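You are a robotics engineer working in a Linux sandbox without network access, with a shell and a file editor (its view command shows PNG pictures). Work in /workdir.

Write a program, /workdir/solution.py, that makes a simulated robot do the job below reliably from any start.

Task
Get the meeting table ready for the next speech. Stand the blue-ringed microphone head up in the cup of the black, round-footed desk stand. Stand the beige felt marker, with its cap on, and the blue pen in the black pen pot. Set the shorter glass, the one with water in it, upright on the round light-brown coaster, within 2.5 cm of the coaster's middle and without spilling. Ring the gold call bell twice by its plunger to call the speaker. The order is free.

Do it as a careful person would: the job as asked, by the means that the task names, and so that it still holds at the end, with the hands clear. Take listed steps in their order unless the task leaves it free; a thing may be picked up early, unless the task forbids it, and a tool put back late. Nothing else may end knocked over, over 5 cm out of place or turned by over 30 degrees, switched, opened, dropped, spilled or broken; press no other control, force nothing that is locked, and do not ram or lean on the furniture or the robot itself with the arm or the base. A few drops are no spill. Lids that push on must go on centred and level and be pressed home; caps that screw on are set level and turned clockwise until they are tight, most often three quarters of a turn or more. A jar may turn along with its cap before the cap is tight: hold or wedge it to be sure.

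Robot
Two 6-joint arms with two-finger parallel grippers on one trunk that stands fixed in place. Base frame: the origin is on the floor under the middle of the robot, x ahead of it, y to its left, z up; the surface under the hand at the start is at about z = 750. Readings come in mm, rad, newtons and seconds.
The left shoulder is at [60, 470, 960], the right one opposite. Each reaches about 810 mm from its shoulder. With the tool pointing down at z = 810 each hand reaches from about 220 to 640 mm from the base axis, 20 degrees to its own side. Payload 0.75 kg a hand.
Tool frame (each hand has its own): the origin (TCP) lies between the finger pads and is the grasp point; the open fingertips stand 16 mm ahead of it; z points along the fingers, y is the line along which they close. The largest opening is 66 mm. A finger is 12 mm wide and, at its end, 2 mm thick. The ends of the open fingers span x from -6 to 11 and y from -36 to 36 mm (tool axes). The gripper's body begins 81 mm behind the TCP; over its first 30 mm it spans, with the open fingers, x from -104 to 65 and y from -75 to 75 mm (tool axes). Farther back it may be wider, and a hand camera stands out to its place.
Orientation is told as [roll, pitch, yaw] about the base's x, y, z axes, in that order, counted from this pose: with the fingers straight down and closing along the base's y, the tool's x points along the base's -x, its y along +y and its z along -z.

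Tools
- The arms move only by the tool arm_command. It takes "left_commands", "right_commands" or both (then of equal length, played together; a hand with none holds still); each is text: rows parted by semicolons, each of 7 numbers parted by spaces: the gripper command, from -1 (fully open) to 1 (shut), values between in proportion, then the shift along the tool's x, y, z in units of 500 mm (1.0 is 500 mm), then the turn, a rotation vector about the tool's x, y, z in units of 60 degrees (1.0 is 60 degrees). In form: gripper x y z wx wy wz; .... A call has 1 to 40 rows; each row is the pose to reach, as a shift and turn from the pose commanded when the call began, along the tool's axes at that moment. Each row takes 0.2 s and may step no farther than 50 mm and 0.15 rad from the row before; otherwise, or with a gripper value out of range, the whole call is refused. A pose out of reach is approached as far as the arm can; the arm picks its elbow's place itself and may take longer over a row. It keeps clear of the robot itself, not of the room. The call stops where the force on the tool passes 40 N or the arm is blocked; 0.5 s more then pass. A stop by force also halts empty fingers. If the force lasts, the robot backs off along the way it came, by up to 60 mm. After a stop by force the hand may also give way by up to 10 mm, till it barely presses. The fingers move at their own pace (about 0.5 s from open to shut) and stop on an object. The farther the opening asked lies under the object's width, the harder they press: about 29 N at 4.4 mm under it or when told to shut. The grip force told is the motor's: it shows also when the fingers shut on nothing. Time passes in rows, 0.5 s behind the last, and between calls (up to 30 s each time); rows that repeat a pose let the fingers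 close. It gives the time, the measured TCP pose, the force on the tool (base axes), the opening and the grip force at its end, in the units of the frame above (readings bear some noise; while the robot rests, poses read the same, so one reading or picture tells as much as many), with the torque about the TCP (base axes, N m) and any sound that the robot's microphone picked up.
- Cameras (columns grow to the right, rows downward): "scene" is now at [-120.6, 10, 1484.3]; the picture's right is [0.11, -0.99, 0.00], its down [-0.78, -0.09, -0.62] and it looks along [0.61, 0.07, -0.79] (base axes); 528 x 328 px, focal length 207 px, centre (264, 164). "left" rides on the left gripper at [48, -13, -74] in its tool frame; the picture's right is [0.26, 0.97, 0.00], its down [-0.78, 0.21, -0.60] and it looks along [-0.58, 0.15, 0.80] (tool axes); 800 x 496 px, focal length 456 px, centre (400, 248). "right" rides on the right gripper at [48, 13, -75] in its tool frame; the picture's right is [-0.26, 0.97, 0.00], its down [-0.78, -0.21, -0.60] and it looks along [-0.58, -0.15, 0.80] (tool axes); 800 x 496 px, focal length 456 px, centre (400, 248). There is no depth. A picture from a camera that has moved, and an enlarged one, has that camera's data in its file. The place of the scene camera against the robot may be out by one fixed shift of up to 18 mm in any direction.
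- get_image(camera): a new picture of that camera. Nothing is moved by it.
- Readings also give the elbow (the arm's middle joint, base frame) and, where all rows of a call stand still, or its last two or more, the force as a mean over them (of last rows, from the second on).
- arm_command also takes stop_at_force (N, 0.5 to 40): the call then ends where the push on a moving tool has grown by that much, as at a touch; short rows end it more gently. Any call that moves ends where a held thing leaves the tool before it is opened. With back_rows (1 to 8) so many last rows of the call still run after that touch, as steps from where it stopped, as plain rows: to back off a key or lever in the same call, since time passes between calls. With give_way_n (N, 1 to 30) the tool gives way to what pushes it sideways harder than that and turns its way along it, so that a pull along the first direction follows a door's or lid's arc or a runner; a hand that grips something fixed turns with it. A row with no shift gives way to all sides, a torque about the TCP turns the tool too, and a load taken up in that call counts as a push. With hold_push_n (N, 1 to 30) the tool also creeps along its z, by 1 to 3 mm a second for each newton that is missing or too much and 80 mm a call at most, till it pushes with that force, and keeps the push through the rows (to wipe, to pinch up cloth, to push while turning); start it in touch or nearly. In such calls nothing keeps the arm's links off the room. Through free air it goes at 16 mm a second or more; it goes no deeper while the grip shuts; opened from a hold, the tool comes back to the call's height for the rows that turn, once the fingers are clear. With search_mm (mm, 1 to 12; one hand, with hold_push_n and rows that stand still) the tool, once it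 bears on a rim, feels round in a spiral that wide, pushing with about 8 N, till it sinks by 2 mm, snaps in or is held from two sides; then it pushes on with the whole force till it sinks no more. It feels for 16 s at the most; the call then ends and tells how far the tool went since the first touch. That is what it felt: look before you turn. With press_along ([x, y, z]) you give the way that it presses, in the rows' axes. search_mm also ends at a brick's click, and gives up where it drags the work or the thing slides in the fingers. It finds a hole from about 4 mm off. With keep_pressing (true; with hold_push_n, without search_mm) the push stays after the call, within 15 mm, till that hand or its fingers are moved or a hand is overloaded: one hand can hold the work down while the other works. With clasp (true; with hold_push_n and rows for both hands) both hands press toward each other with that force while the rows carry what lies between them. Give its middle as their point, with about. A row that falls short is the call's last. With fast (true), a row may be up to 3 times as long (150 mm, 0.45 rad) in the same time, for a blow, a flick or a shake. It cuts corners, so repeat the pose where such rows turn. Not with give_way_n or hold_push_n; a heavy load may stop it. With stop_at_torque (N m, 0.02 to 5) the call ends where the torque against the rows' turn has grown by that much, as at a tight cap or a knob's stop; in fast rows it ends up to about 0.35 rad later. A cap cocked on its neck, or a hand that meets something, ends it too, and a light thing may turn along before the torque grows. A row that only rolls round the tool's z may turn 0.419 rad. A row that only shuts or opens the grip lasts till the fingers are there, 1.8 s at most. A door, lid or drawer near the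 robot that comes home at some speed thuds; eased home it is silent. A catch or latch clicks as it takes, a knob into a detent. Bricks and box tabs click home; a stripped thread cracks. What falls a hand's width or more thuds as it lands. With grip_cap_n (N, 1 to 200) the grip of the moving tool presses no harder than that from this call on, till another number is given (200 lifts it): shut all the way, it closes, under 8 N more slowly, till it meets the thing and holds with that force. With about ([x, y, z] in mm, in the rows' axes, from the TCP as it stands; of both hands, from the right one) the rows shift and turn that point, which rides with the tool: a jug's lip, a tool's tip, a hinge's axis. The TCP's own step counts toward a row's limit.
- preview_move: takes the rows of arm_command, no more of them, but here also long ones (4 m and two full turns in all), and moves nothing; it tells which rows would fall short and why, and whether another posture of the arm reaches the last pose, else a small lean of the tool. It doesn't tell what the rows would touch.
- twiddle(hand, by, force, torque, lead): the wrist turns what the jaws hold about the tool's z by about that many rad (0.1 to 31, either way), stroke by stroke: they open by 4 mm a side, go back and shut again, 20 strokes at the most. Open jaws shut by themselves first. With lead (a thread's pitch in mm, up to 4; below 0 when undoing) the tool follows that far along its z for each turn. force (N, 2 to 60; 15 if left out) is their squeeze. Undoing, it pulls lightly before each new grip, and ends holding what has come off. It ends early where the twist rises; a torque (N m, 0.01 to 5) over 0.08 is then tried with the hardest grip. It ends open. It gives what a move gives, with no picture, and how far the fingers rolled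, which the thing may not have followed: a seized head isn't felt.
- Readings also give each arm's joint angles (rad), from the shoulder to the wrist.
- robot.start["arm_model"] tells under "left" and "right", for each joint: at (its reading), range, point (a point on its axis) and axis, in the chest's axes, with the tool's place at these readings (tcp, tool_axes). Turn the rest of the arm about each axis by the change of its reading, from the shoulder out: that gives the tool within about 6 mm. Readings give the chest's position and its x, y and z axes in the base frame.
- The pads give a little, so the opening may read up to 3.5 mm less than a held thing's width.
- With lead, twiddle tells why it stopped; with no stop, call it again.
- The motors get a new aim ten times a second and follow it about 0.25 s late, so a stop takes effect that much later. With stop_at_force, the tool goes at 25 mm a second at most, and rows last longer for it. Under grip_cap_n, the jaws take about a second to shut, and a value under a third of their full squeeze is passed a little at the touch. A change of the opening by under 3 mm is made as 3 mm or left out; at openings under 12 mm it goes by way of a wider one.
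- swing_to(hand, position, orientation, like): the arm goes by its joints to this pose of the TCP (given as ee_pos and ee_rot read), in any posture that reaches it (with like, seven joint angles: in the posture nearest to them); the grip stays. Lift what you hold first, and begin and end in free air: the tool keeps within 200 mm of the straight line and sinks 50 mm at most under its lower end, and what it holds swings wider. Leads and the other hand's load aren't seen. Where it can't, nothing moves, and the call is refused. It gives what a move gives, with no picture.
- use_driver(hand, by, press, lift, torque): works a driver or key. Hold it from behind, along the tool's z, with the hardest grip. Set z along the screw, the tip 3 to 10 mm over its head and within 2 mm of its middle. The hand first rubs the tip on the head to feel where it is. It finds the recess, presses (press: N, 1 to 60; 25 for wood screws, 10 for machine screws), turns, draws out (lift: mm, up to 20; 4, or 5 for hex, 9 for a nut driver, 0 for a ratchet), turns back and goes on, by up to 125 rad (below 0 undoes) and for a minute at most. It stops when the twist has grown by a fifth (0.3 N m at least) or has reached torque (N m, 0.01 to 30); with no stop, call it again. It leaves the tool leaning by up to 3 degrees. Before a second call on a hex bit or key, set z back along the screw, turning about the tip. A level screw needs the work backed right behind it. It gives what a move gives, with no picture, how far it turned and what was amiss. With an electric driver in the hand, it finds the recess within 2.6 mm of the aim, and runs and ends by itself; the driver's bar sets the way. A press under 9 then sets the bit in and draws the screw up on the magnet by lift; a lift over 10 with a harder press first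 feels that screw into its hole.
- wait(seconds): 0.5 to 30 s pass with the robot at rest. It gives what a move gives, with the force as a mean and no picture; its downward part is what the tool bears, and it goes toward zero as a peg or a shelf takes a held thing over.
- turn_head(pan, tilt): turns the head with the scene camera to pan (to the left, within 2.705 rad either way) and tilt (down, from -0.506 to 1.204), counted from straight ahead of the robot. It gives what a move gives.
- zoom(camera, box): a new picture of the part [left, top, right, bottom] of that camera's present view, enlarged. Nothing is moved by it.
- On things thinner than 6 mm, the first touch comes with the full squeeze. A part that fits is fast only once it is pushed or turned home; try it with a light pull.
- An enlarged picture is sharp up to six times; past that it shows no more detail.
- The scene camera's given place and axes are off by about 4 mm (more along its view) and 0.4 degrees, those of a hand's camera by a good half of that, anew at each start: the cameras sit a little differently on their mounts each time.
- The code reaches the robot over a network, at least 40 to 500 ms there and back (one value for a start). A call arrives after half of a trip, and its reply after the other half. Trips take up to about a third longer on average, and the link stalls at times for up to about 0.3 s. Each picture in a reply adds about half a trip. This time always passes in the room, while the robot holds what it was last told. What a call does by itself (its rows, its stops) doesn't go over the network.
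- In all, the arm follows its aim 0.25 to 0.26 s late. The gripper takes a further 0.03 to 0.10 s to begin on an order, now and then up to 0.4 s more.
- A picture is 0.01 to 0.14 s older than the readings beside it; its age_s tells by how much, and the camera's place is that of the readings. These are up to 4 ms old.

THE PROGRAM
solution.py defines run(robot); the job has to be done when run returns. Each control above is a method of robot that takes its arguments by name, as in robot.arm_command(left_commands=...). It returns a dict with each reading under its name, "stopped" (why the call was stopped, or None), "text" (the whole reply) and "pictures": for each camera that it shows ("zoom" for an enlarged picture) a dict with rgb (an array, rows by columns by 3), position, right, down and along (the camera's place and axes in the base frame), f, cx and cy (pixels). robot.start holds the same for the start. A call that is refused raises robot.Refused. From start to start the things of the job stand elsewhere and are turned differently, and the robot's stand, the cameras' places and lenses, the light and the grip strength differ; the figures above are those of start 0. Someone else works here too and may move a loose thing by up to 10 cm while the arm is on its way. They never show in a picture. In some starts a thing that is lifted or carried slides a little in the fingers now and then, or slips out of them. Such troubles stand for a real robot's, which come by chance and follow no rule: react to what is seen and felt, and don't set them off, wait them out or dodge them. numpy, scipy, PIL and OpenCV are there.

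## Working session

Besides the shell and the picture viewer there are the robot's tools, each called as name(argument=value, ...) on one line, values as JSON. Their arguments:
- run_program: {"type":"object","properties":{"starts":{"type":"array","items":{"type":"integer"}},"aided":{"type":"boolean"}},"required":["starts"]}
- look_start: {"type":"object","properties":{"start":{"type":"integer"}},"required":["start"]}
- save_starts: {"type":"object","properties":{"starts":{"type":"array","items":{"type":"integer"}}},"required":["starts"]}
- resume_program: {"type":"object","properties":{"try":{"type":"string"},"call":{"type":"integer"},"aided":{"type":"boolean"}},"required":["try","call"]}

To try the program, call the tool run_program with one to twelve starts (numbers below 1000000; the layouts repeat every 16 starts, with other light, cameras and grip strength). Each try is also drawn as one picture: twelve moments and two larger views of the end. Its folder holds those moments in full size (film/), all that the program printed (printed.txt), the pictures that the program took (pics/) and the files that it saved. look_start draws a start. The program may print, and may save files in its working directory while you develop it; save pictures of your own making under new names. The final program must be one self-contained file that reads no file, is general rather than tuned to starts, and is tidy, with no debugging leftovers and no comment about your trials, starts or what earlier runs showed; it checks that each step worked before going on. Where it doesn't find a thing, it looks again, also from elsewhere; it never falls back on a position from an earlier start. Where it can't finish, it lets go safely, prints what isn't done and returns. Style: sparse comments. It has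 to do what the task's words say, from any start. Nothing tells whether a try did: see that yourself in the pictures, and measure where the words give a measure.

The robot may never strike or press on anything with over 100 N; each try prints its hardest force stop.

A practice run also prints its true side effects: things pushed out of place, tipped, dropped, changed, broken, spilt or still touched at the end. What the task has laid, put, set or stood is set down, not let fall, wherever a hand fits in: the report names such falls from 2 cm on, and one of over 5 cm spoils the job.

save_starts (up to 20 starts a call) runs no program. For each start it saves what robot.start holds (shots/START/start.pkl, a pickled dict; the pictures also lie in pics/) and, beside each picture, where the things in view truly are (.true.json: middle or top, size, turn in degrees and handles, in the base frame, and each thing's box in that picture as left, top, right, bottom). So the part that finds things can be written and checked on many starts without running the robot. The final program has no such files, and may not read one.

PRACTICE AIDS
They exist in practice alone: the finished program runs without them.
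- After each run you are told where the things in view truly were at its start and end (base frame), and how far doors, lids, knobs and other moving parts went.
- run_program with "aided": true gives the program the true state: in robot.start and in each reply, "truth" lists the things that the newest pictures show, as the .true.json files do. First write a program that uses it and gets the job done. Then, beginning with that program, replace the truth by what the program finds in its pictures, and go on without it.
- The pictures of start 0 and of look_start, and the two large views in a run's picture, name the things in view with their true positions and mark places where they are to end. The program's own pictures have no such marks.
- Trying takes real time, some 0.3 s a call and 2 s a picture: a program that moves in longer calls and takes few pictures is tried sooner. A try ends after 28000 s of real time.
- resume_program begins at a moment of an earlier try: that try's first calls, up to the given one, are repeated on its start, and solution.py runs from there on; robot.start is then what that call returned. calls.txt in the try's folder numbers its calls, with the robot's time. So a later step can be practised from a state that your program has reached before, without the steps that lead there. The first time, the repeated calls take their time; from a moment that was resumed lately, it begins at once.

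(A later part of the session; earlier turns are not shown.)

View /workdir/tmp/m.png

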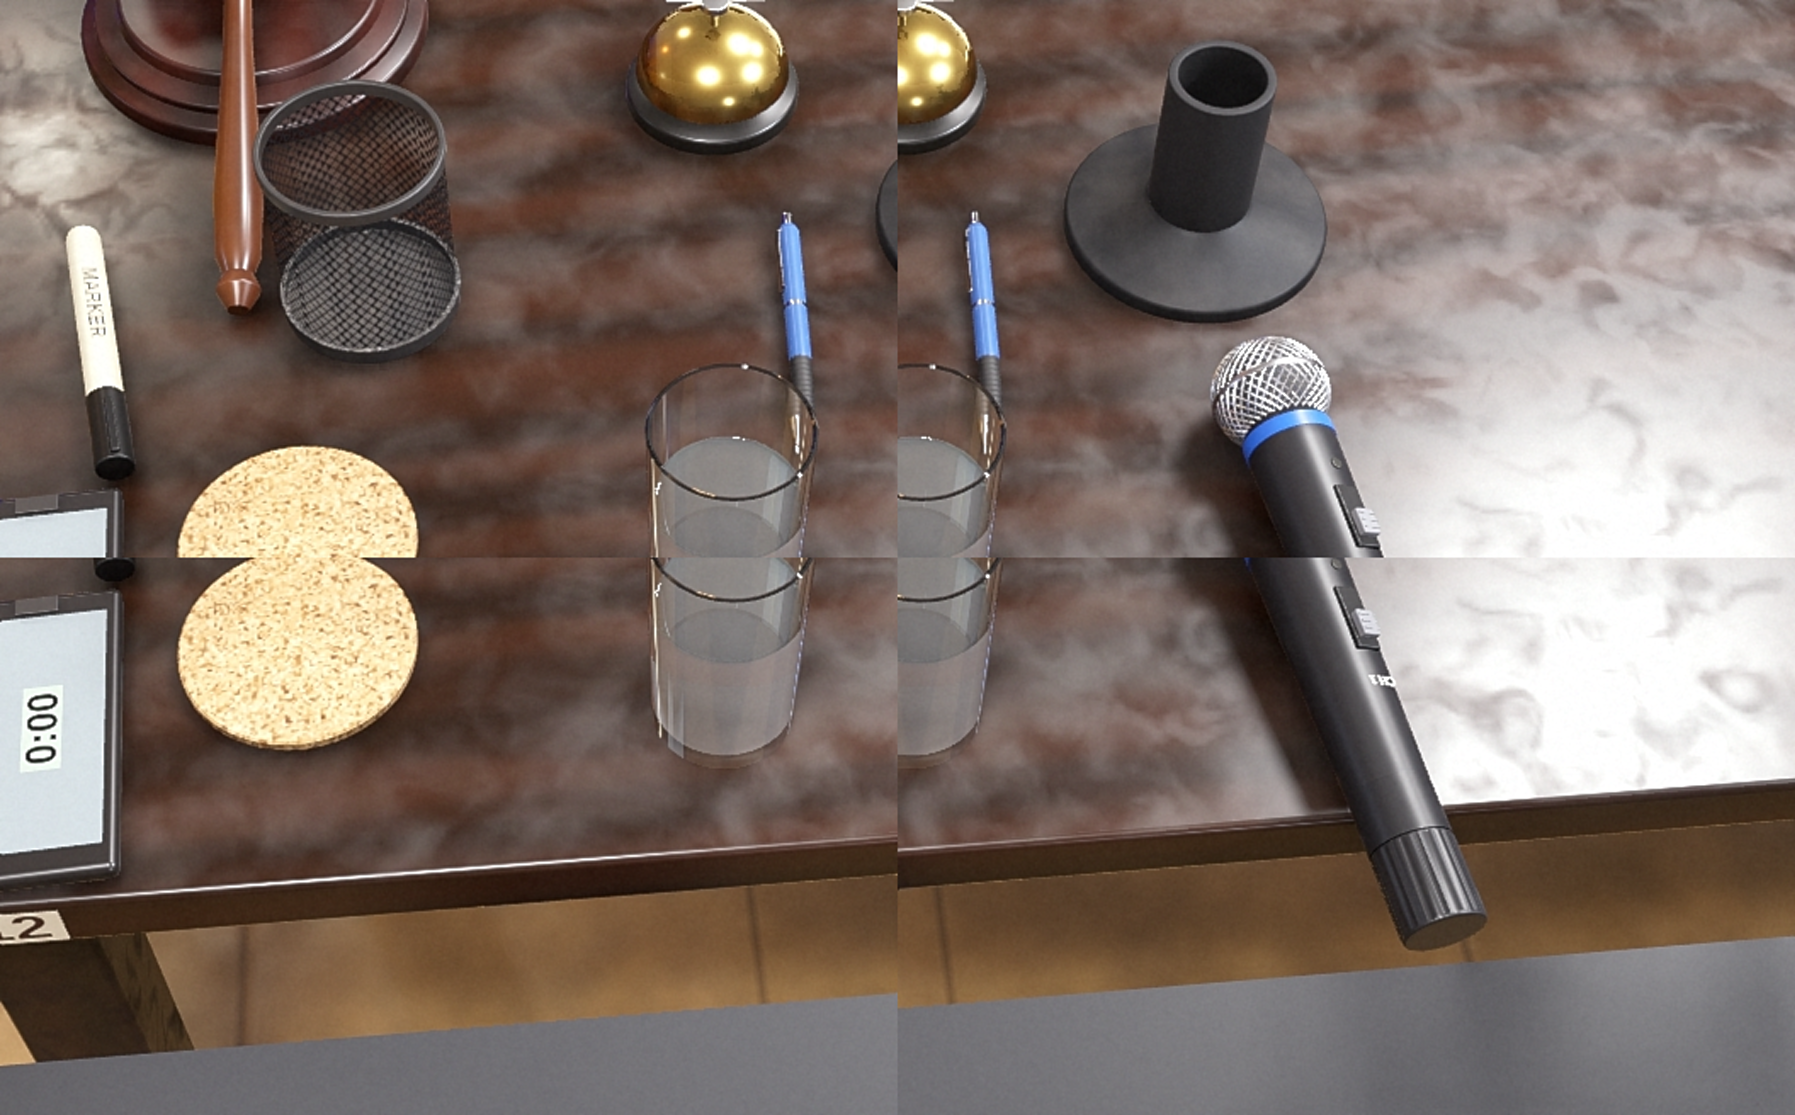

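View /workdir/tmp/m3.png

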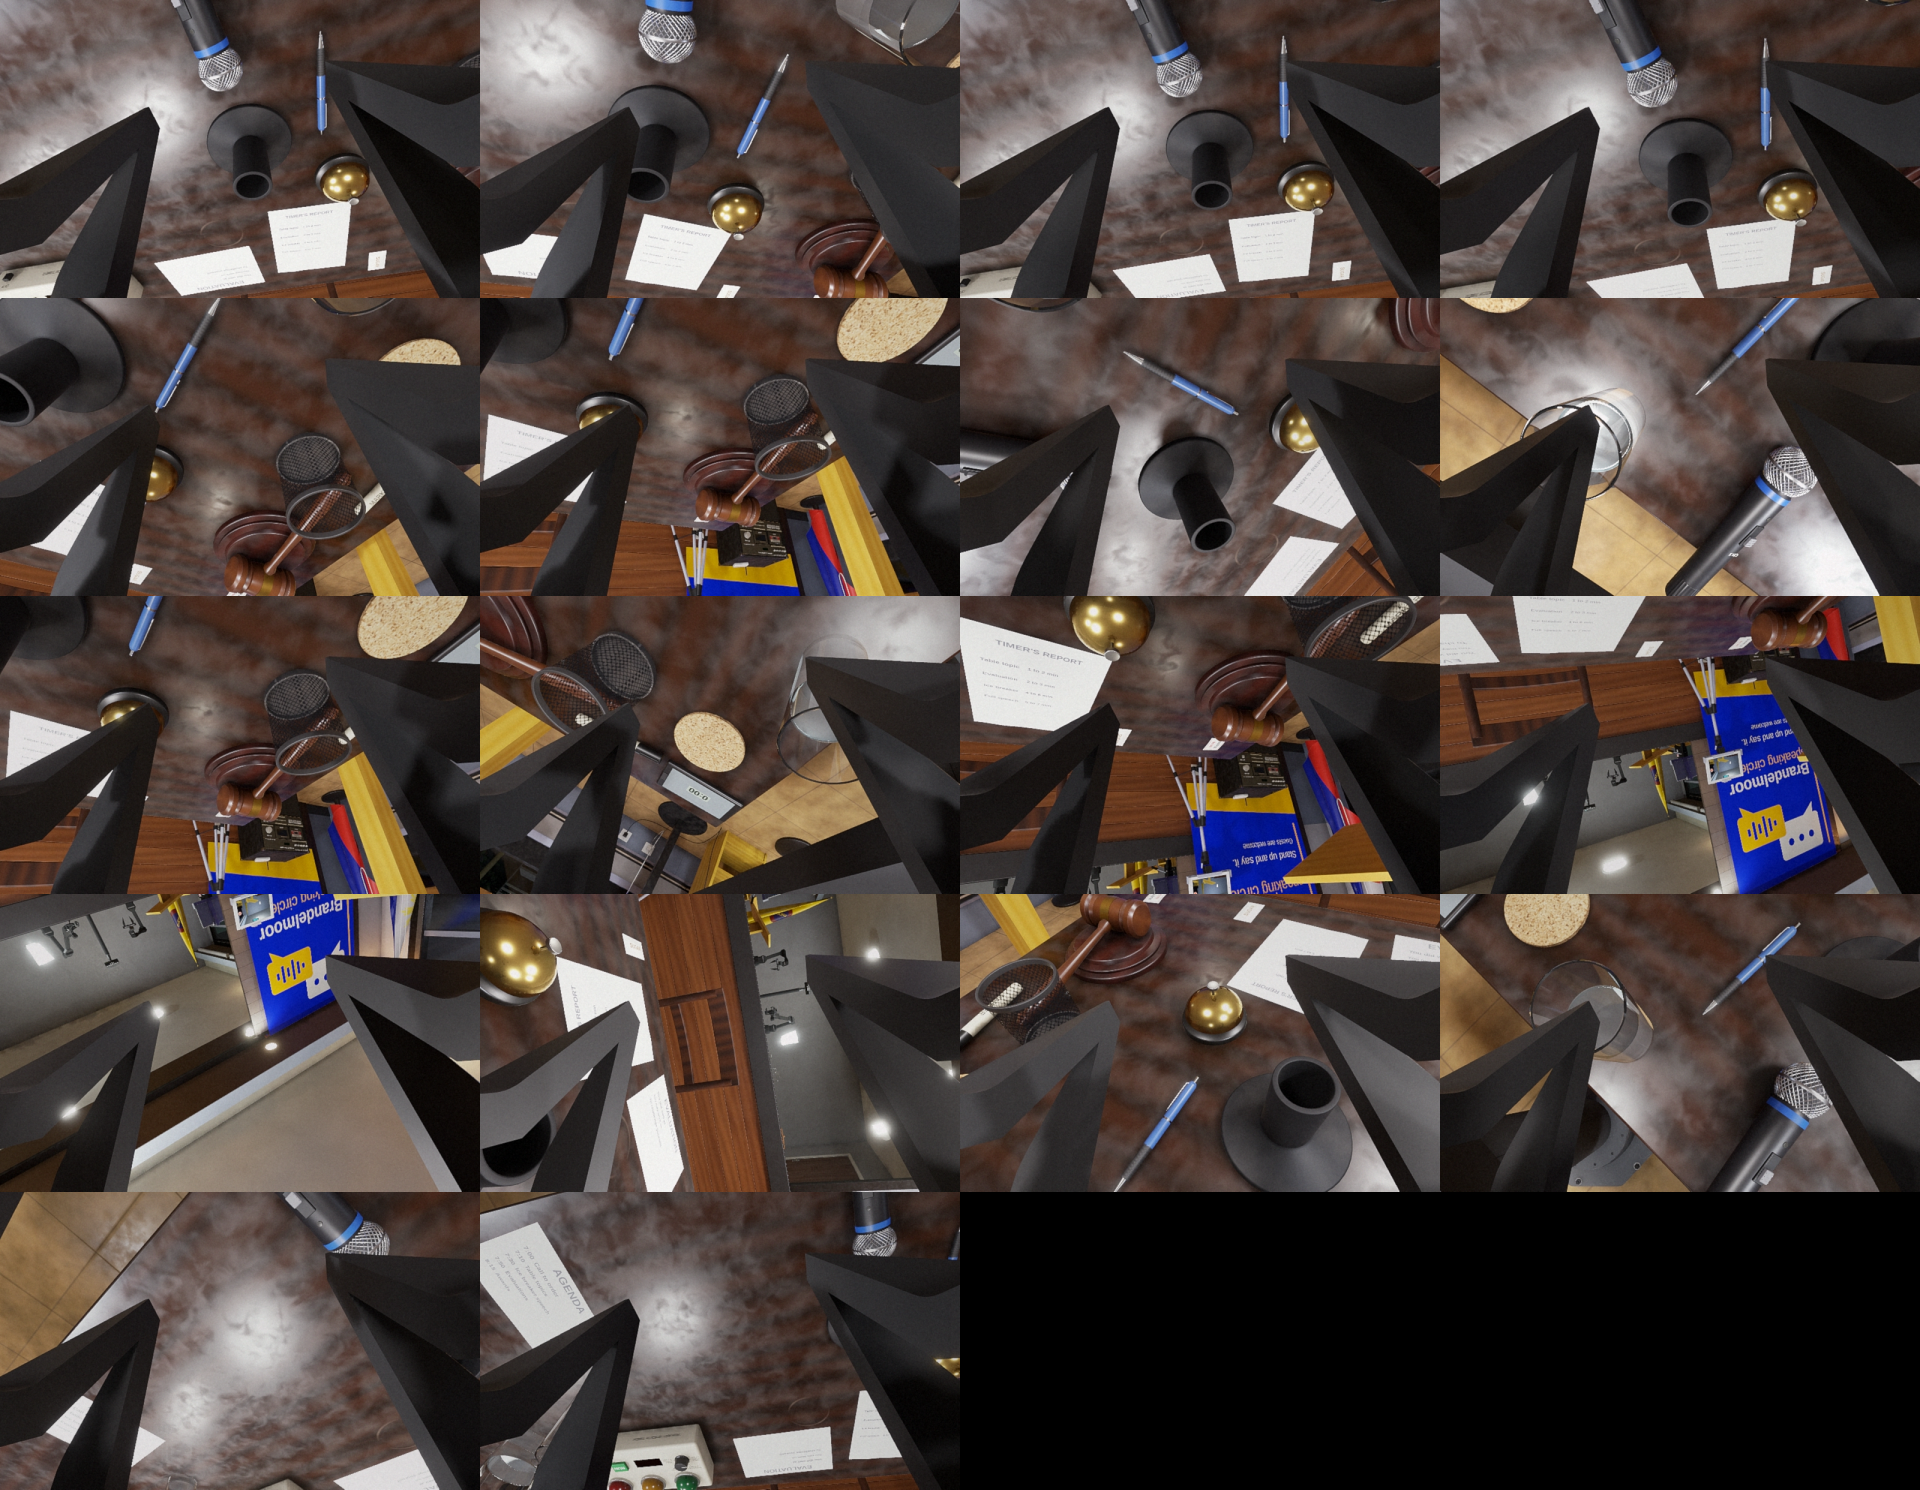

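```bash
cd /workdir; cat > tmp/reg0.py <<'E'
import pickle,numpy as np,cv2,sys
from scipy.spatial.transform import Rotation as Rot
from scipy.optimize import least_squares
np.set_printoptions(suppress=True,precision=2,linewidth=200)
start,LOG=pickle.load(open('runs/002_start0/log.pkl','rb'))
class Cam:
    def __init__(s,p):
        s.rgb=p['rgb'];s.c=np.array(p['position'],float);R=np.array([p['right'],p['down'],p['along']]).T
        s.R=Rot.from_matrix(R).as_matrix();s.f=p['f'];s.cx=p['cx']-.5;s.cy=p['cy']-.5
    def proj(s,P):
        q=(P-s.c)@s.R
        z=np.where(q[...,2]>1,q[...,2],np.nan)
        return np.stack([s.f*q[...,0]/z+s.cx,s.f*q[...,1]/z+s.cy],-1)
X0,Y0,N,M=200,-500,700,850
gx,gy=np.meshgrid(X0+np.arange(N),Y0+np.arange(M),indexing='ij')
G=np.stack([gx,gy,gx*0+750],-1).astype(float)
def ortho(c):
    uv=np.nan_to_num(c.proj(G),nan=-99).astype(np.float32)
    im=cv2.remap(c.rgb,uv[...,0],uv[...,1],cv2.INTER_LINEAR)
    h,w=c.rgb.shape[:2]
    ok=(uv[...,0]>1)&(uv[...,0]<w-2)&(uv[...,1]>1)&(uv[...,1]<h-2)
    return im,ok
Z=[Cam(l[2]['pictures']['zoom']) for l in LOG if l[0]=='zoom']
ref,okr=ortho(Cam(LOG[0][2]['pictures']['scene']))
for c in Z:
    im,ok=ortho(c); ref[ok]=im[ok]
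cv2.imwrite('tmp/ref.png',ref[::-1,::-1,::-1])
out=[]
for l in [l for l in LOG if l[0]=='cal'][:8]:
    c=Cam(l[2]['pictures'][l[1]])
    im,ok=ortho(c); out.append(im[::-1,::-1])
def feat(im):
    f=(im.astype(np.float32)/255)**2.2
    g=f[...,0]-f[...,2]
    l=np.log(f.mean(2)+.01)
    res=[]
    for a in (g,l):
        b=cv2.GaussianBlur(a,(0,0),1.2)-cv2.GaussianBlur(a,(0,0),8)
        b/=np.sqrt(cv2.GaussianBlur(b*b,(0,0),12))+1e-4
        res.append(np.clip(b*50+128,0,255).astype(np.uint8))
    return res
r=ref[::-1,::-1]
rows=[]
for im in (r,out[0],out[5]):
    im=im[100:700,200:850]
    a,b=feat(im)
    rows.append(np.hstack([im,np.dstack([a]*3),np.dstack([b]*3)]))
cv2.imwrite('tmp/m.png',np.vstack(rows)[...,::-1])
E
python3 tmp/reg0.py
```

```text
(no output)
```

View /workdir/tmp/m.png

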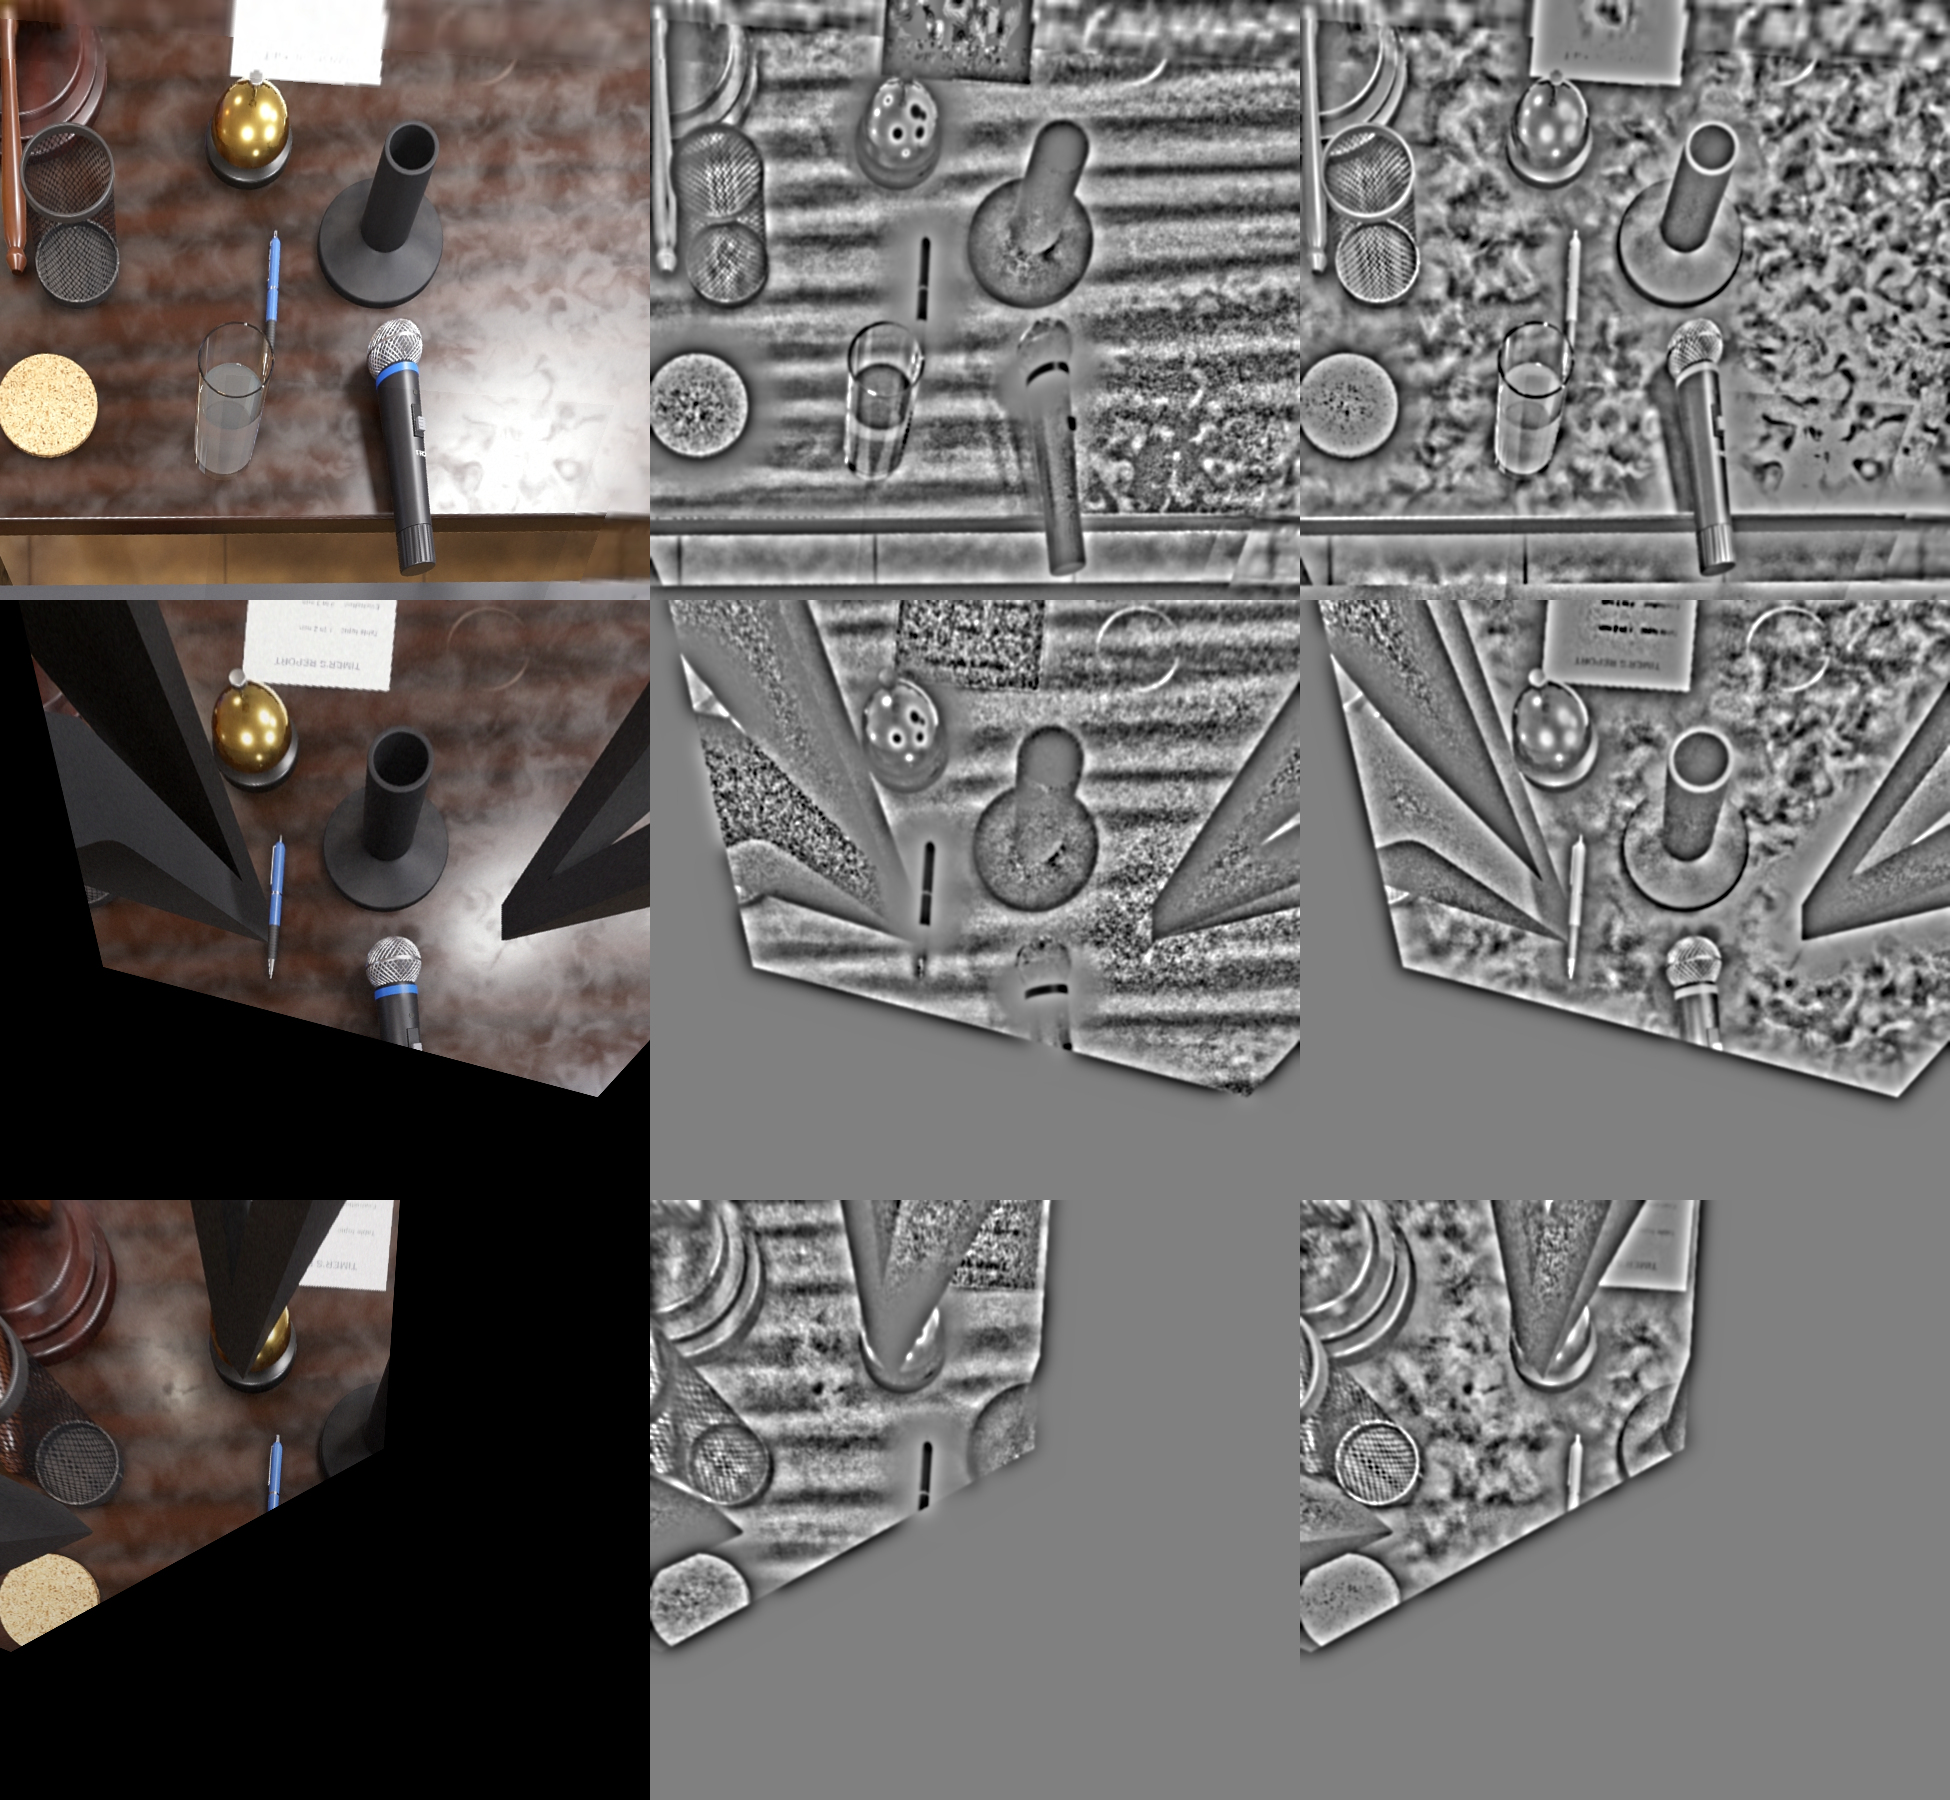

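```bash
cd /workdir; cat > tmp/reg1.py <<'E'
exec(open('tmp/reg0.py').read().split("out=[]")[0])
import copy,time
def feat(im,ok):
    f=(im.astype(np.float32)/255)
    l=np.log(f[...,2]*.6+f[...,1]*.4+.05)
    w=ok.astype(np.float32)
    def bl(a,s): return cv2.GaussianBlur(a*w,(0,0),s)/(cv2.GaussianBlur(w,(0,0),s)+1e-6)
    b=bl(l,1.0)-bl(l,4)
    b=b/(np.sqrt(bl(b*b,5))+2e-3)
    return b*w
RF=feat(ref,okr)
def fingermask(c,h):
    m=np.ones(c.rgb.shape[:2],np.uint8)
    for p in ([(0,325),(250,170),(275,210),(215,496),(0,496)],[(535,92),(800,105),(800,496),(720,496),(535,140)]):
        p=np.array(p)
        if h=='left': p[:,0]=800-p[:,0]
        cv2.fillPoly(m,[p],0)
    return cv2.erode(m,np.ones((15,15),np.uint8))
def register(c0,h):
    c=copy.copy(c0); m=fingermask(c,h)
    for it,(S,P) in enumerate([(35,20),(6,16),(3,16)]):
        uv=np.nan_to_num(c.proj(G),nan=-99).astype(np.float32)
        im=cv2.remap(c.rgb,uv[...,0],uv[...,1],cv2.INTER_LINEAR)
        ok=cv2.remap(m,uv[...,0],uv[...,1],cv2.INTER_NEAREST)>0
        ok&=np.linalg.norm(G-c.c,axis=-1)<600
        F=feat(im,ok)
        A=[];B=[];W=[]
        for i in range(80+P,N-S-P-1,16):
            for j in range(S+P,M-S-P-1,16):
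                if ok[i-P:i+P,j-P:j+P].mean()<.9: continue
                r=cv2.matchTemplate(RF[i-P-S:i+P+S,j-P-S:j+P+S],F[i-P:i+P,j-P:j+P],cv2.TM_CCOEFF_NORMED)
                _,v,_,(b,a)=cv2.minMaxLoc(r)
                if v<.4 or min(a,b)==0 or max(a,b)==2*S: continue
                da=(r[a+1,b]-r[a-1,b])/(2*(2*v-r[a+1,b]-r[a-1,b])); db=(r[a,b+1]-r[a,b-1])/(2*(2*v-r[a,b+1]-r[a,b-1]))
                A.append(G[i,j]+[a-S+da,b-S+db,0]);B.append(uv[i,j]);W.append(v)
        if len(A)<8: return None
        A=np.array(A);B=np.array(B)
        def mk(x):
            d=copy.copy(c0); d.c=c0.c+x[:3]; d.R=Rot.from_rotvec(x[3:]).as_matrix()@c0.R; return d
        def err(x):
            d=mk(x); r=np.c_[(B[:,0]-d.cx)/d.f,(B[:,1]-d.cy)/d.f,np.ones(len(B))]@d.R.T
            return (d.c+r*((750-d.c[2])/r[:,2])[:,None]-A)[:,:2]
        if it==0:
            H,inl=cv2.findHomography(B,A[:,:2],cv2.RANSAC,2.5)
            A=A[inl[:,0]>0];B=B[inl[:,0]>0]; x=np.zeros(6)
        s=least_squares(lambda x:np.r_[err(x).ravel()/.5,x[:3]/30,x[3:]/.1],x,loss='cauchy' if it else 'soft_l1',x_scale=[1,1,1,.003,.003,.003]); x=s.x
        c=mk(x); e=np.linalg.norm(err(x),axis=1)
    cov=np.linalg.inv(s.jac.T@s.jac)
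    return c,x,len(e),(e<1).sum(),np.median(e),np.sqrt(np.diag(cov))
R0=np.diag([-1.,1,-1])
for l in [l for l in LOG if l[0]=='cal']:
    h=l[1];c0=Cam(l[2]['pictures'][h]);t=time.time()
    o=register(c0,h)
    if o is None: print(h,'none');continue
    c,x,n,ni,me,sd=o
    p=np.array(l[3][h+'_ee_pos']);R=Rot.from_euler('xyz',l[3][h+'_ee_rot']).as_matrix()@R0
    D=Rot.from_rotvec(x[3:]).as_matrix()
    pt=c.c+D@(p-c0.c)
    print(h,np.array(l[3][h+'_joint angles']),'dp',pt-p,'dw',np.degrees(x[3:]),'tool',np.degrees(R.T@x[3:]),n,ni,round(me,2),sd[:3],round(time.time()-t,1))
E
python3 tmp/reg1.py
```

```text
right [0.71 0.17 0.   1.54 0.   1.43 0.71] dp [ 1.2  -2.47  1.53] dw [ 0.96 -0.19  1.32] tool [-0.96 -0.19 -1.32] 307 228 0.5 [0.19 0.28 0.23] 0.6
right [0.67 0.29 0.   1.54 0.   1.31 0.15] dp [ 1.37 -0.89  1.13] dw [ 0.89 -0.12  1.15] tool [-0.72 -0.54 -1.14] 257 175 0.62 [0.18 0.25 0.23] 0.6
right [0.72 0.21 0.   1.54 0.   1.42 0.71] dp [ 1.39 -2.72  1.24] dw [ 0.99 -0.16  1.3 ] tool [-0.98 -0.18 -1.31] 298 219 0.52 [0.2  0.3  0.25] 0.6
right [0.72 0.21 0.   1.65 0.   1.27 0.71] dp [ 1.76 -2.49  1.91] dw [ 0.93 -0.09  1.28] tool [-0.95 -0.08 -1.27] 297 204 0.57 [0.17 0.26 0.24] 0.6
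right [ 0.8   0.59  0.    1.06 -0.    1.49  0.02] dp [ 0.89 -0.8   3.69] dw [0.81 0.17 1.29] tool [-0.7  -0.45 -1.28] 214 140 0.62 [0.17 0.41 0.26] 0.6
right [ 0.8   0.38  0.    1.49 -0.01  0.95  0.02] dp [ 0.64 -1.96  2.77] dw [ 0.67 -0.03  1.2 ] tool [-0.81 -0.49 -1.  ] 188 135 0.54 [0.18 0.36 0.29] 0.6
right [ 0.8   0.38  0.    1.5  -0.01  0.94  1.58] dp [ 0.98 -2.93  3.34] dw [ 0.58 -0.32  1.16] tool [-0.64  0.54 -1.04] 319 243 0.44 [0.18 0.16 0.24] 0.6
right [ 0.8   0.38  0.    1.5  -0.01  0.94  2.98] dp [-1.97 -3.49  3.28] dw [ 0.18 -0.65  1.07] tool [-0.07  0.59 -1.12] 131 104 0.38 [1.01 0.28 0.32] 0.4
right [ 0.8   0.37  0.    1.5  -0.01  0.94  0.03] dp [ 0.92 -1.96  2.83] dw [ 0.68 -0.07  1.17] tool [-0.79 -0.53 -0.96] 192 132 0.5 [0.16 0.36 0.29] 0.6
right [ 0.8   0.37  0.    1.5  -0.01  0.94 -1.54] dp [-6.45  4.63  5.46] dw [-1.66 -0.54 -0.62] tool [-0.79  1.67  0.09] 144 49 1.35 [0.55 0.31 0.71] 0.5
right [ 0.67  0.5   0.    1.3   0.02  0.82 -0.04] dp [0.34 1.26 0.84] dw [ 0.06 -0.76  0.88] tool [-0.06 -0.62 -0.98] 106 57 0.94 [0.41 0.68 0.42] 0.5
right [ 0.56  0.27  0.    1.92 -0.2   0.02  0.2 ] dp [3.24 0.3  0.37] dw [ 0.28 -0.36  0.62] tool [-0.52 -0.46 -0.32] 69 24 1.22 [1.1  1.93 0.9 ] 0.4
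right none
right [ 0.56  0.36  0.    2.12  0.01 -0.84  1.55] dp [ 0.85 -5.52  0.87] dw [-0.17 -0.91 -0.37] tool [-0.69 -0.43 -0.59] 65 33 0.99 [0.41 0.65 0.85] 0.4
right [ 0.62  0.23  0.    2.21  0.13 -0.6   2.88] dp [-0.73 -5.55  2.48] dw [-0.72 -0.45 -0.16] tool [-0.38 -0.06 -0.77] 207 129 0.66 [0.2  0.29 0.33] 0.6
right [0.79 0.04 0.   2.12 0.13 0.22 2.83] dp [-0.17 -4.8   2.26] dw [-0.52 -0.59  0.5 ] tool [-0.22 -0.03 -0.91] 184 141 0.54 [0.56 0.59 0.41] 0.4
right [ 0.58 -0.    0.    1.88  0.    1.34  1.08] dp [ 1.6  -2.89  0.76] dw [ 0.9  -0.28  1.21] tool [-0.87  0.1  -1.26] 223 201 0.27 [0.19 0.35 0.35] 0.4
right [ 0.21 -0.15  0.    1.69 -0.02  1.71  0.18] dp [ 2.15  0.64 -0.1 ] dw [ 0.69 -0.49  1.2 ] tool [-0.56 -0.56 -1.23] 220 206 0.31 [0.3  0.55 0.41] 0.4
left [0.9  0.25 0.   1.43 0.   1.45 0.9 ] dp [ 5.89  0.57 -4.04] dw [ 1.93 -0.59 -0.86] tool [-1.93 -0.58  0.88] 217 112 0.96 [0.3  0.49 0.44] 0.5
left [0.79 0.44 0.   1.31 0.   1.4  0.27] dp [ 2.07 -0.43 -0.27] dw [ 1.6  -0.4  -0.88] tool [-1.58  0.45  0.89] 209 125 0.82 [0.2  0.28 0.29] 0.6
left [0.72 0.62 0.   1.18 0.   1.34 0.71] dp [11.55  0.18  0.36] dw [1.9  1.57 0.55] tool [-1.88  1.58 -0.55] 101 35 1.44 [0.54 0.65 0.58] 0.5
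left [ 0.87  0.51  0.    1.29 -0.04  1.03  0.11] dp [ 2.65 -1.04  0.41] dw [ 1.72 -0.51 -0.91] tool [-1.22  0.84  1.36] 227 153 0.53 [0.22 0.2  0.22] 0.5
left [ 0.87  0.51  0.    1.29 -0.04  1.02 -1.47] dp [-3.85 -1.04  0.45] dw [ 1.88 -0.59 -0.88] tool [0.91 1.37 1.39] 122 100 0.42 [0.37 0.26 0.4 ] 0.5
left [ 0.87  0.51  0.    1.29 -0.04  1.02 -2.86] dp [-2.42  4.25 -2.4 ] dw [ 1.56 -0.12 -1.1 ] tool [ 0.95 -0.85  1.43] 81 62 0.41 [1.33 0.55 0.41] 0.4
left [ 0.89  0.33  0.    1.74 -0.23  0.32  0.29] dp [ 0.1  -1.16  1.58] dw [ 1.99 -0.75 -0.87] tool [-0.8   0.87  1.97] 207 138 0.46 [0.26 0.23 0.22] 0.6
left [ 0.87  0.47  0.    1.3  -0.04  1.01  1.67] dp [ 5.49  5.85 -4.63] dw [ 1.36 -0.69 -1.2 ] tool [-0.48 -0.94  1.63] 126 56 1.27 [0.46 0.61 0.45] 0.5
left [ 0.77  0.33  0.    1.95 -2.86  0.25  3.05] dp [100.72 -10.44  25.47] dw [-1.36 13.29  5.1 ] tool [ -1.73   9.21 -10.8 ] 14 8 0.88 [2.57 6.03 5.64] 0.3
```

```bash
cd /workdir; cat > tmp/reg2.py <<'E'
src=open('tmp/reg1.py').read().split("R0=np.diag")[0].replace("return c,x,len(e)","global RES;RES=(B,err(x),A)\n    return c,x,len(e)")
exec(src)
# tile consistency
O=[ortho(c) for c in [Cam(LOG[0][2]['pictures']['scene'])]+Z]
Fs=[feat(*o) for o in O]
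for a,b in [(1,2),(1,3),(1,4),(1,5),(2,3),(2,4),(3,5),(0,1)]:
    ok=O[a][1]&O[b][1]; P=12;S=4;out=[]
    for i in range(80,N-20,12):
        for j in range(20,M-20,12):
            if not ok[i-P-S:i+P+S,j-P-S:j+P+S].all(): continue
            r=cv2.matchTemplate(Fs[a][i-P-S:i+P+S,j-P-S:j+P+S],Fs[b][i-P:i+P,j-P:j+P],cv2.TM_CCOEFF_NORMED)
            _,v,_,(q,p)=cv2.minMaxLoc(r)
            if v<.5 or min(p,q)==0 or max(p,q)==2*S: continue
            da=(r[p+1,q]-r[p-1,q])/(2*(2*v-r[p+1,q]-r[p-1,q])); db=(r[p,q+1]-r[p,q-1])/(2*(2*v-r[p,q+1]-r[p,q-1]))
            out.append([p-S+da,q-S+db])
    if out: print(a,b,len(out),np.median(out,0),np.std(out,0))
ims=[]
for l in [[l for l in LOG if l[0]=='cal'][k] for k in (0,4,6,16,18,21)]:
    h=l[1];c0=Cam(l[2]['pictures'][h]);o=register(c0,h)
    im=c0.rgb.copy();B,e,A=RES
    for b,ee,a in zip(B,e,A):
        d=o[0].proj(a)-b
        cv2.line(im,tuple(b.astype(int)),tuple((b+d*10).astype(int)),(0,255,0),1);cv2.circle(im,tuple(b.astype(int)),2,(255,0,0),-1)
    ims.append(im)
cv2.imwrite('tmp/m.png',np.vstack([np.hstack(ims[i*2:i*2+2]) for i in range(3)])[...,::-1])
E
python3 tmp/reg2.py
```

```text
1 2 836 [ 0.   -0.04] [0.45 0.36]
1 3 792 [ 0.02 -0.  ] [0.34 0.3 ]
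1 4 328 [ 0.02 -0.01] [0.32 0.26]
1 5 256 [ 0.   -0.01] [0.54 0.68]
2 3 114 [0.02 0.05] [0.38 0.11]
2 4 42 [0.04 0.01] [0.05 0.1 ]
3 5 41 [0.01 0.01] [0.23 0.11]
0 1 2086 [-0.06 -0.06] [1.14 1.02]
```

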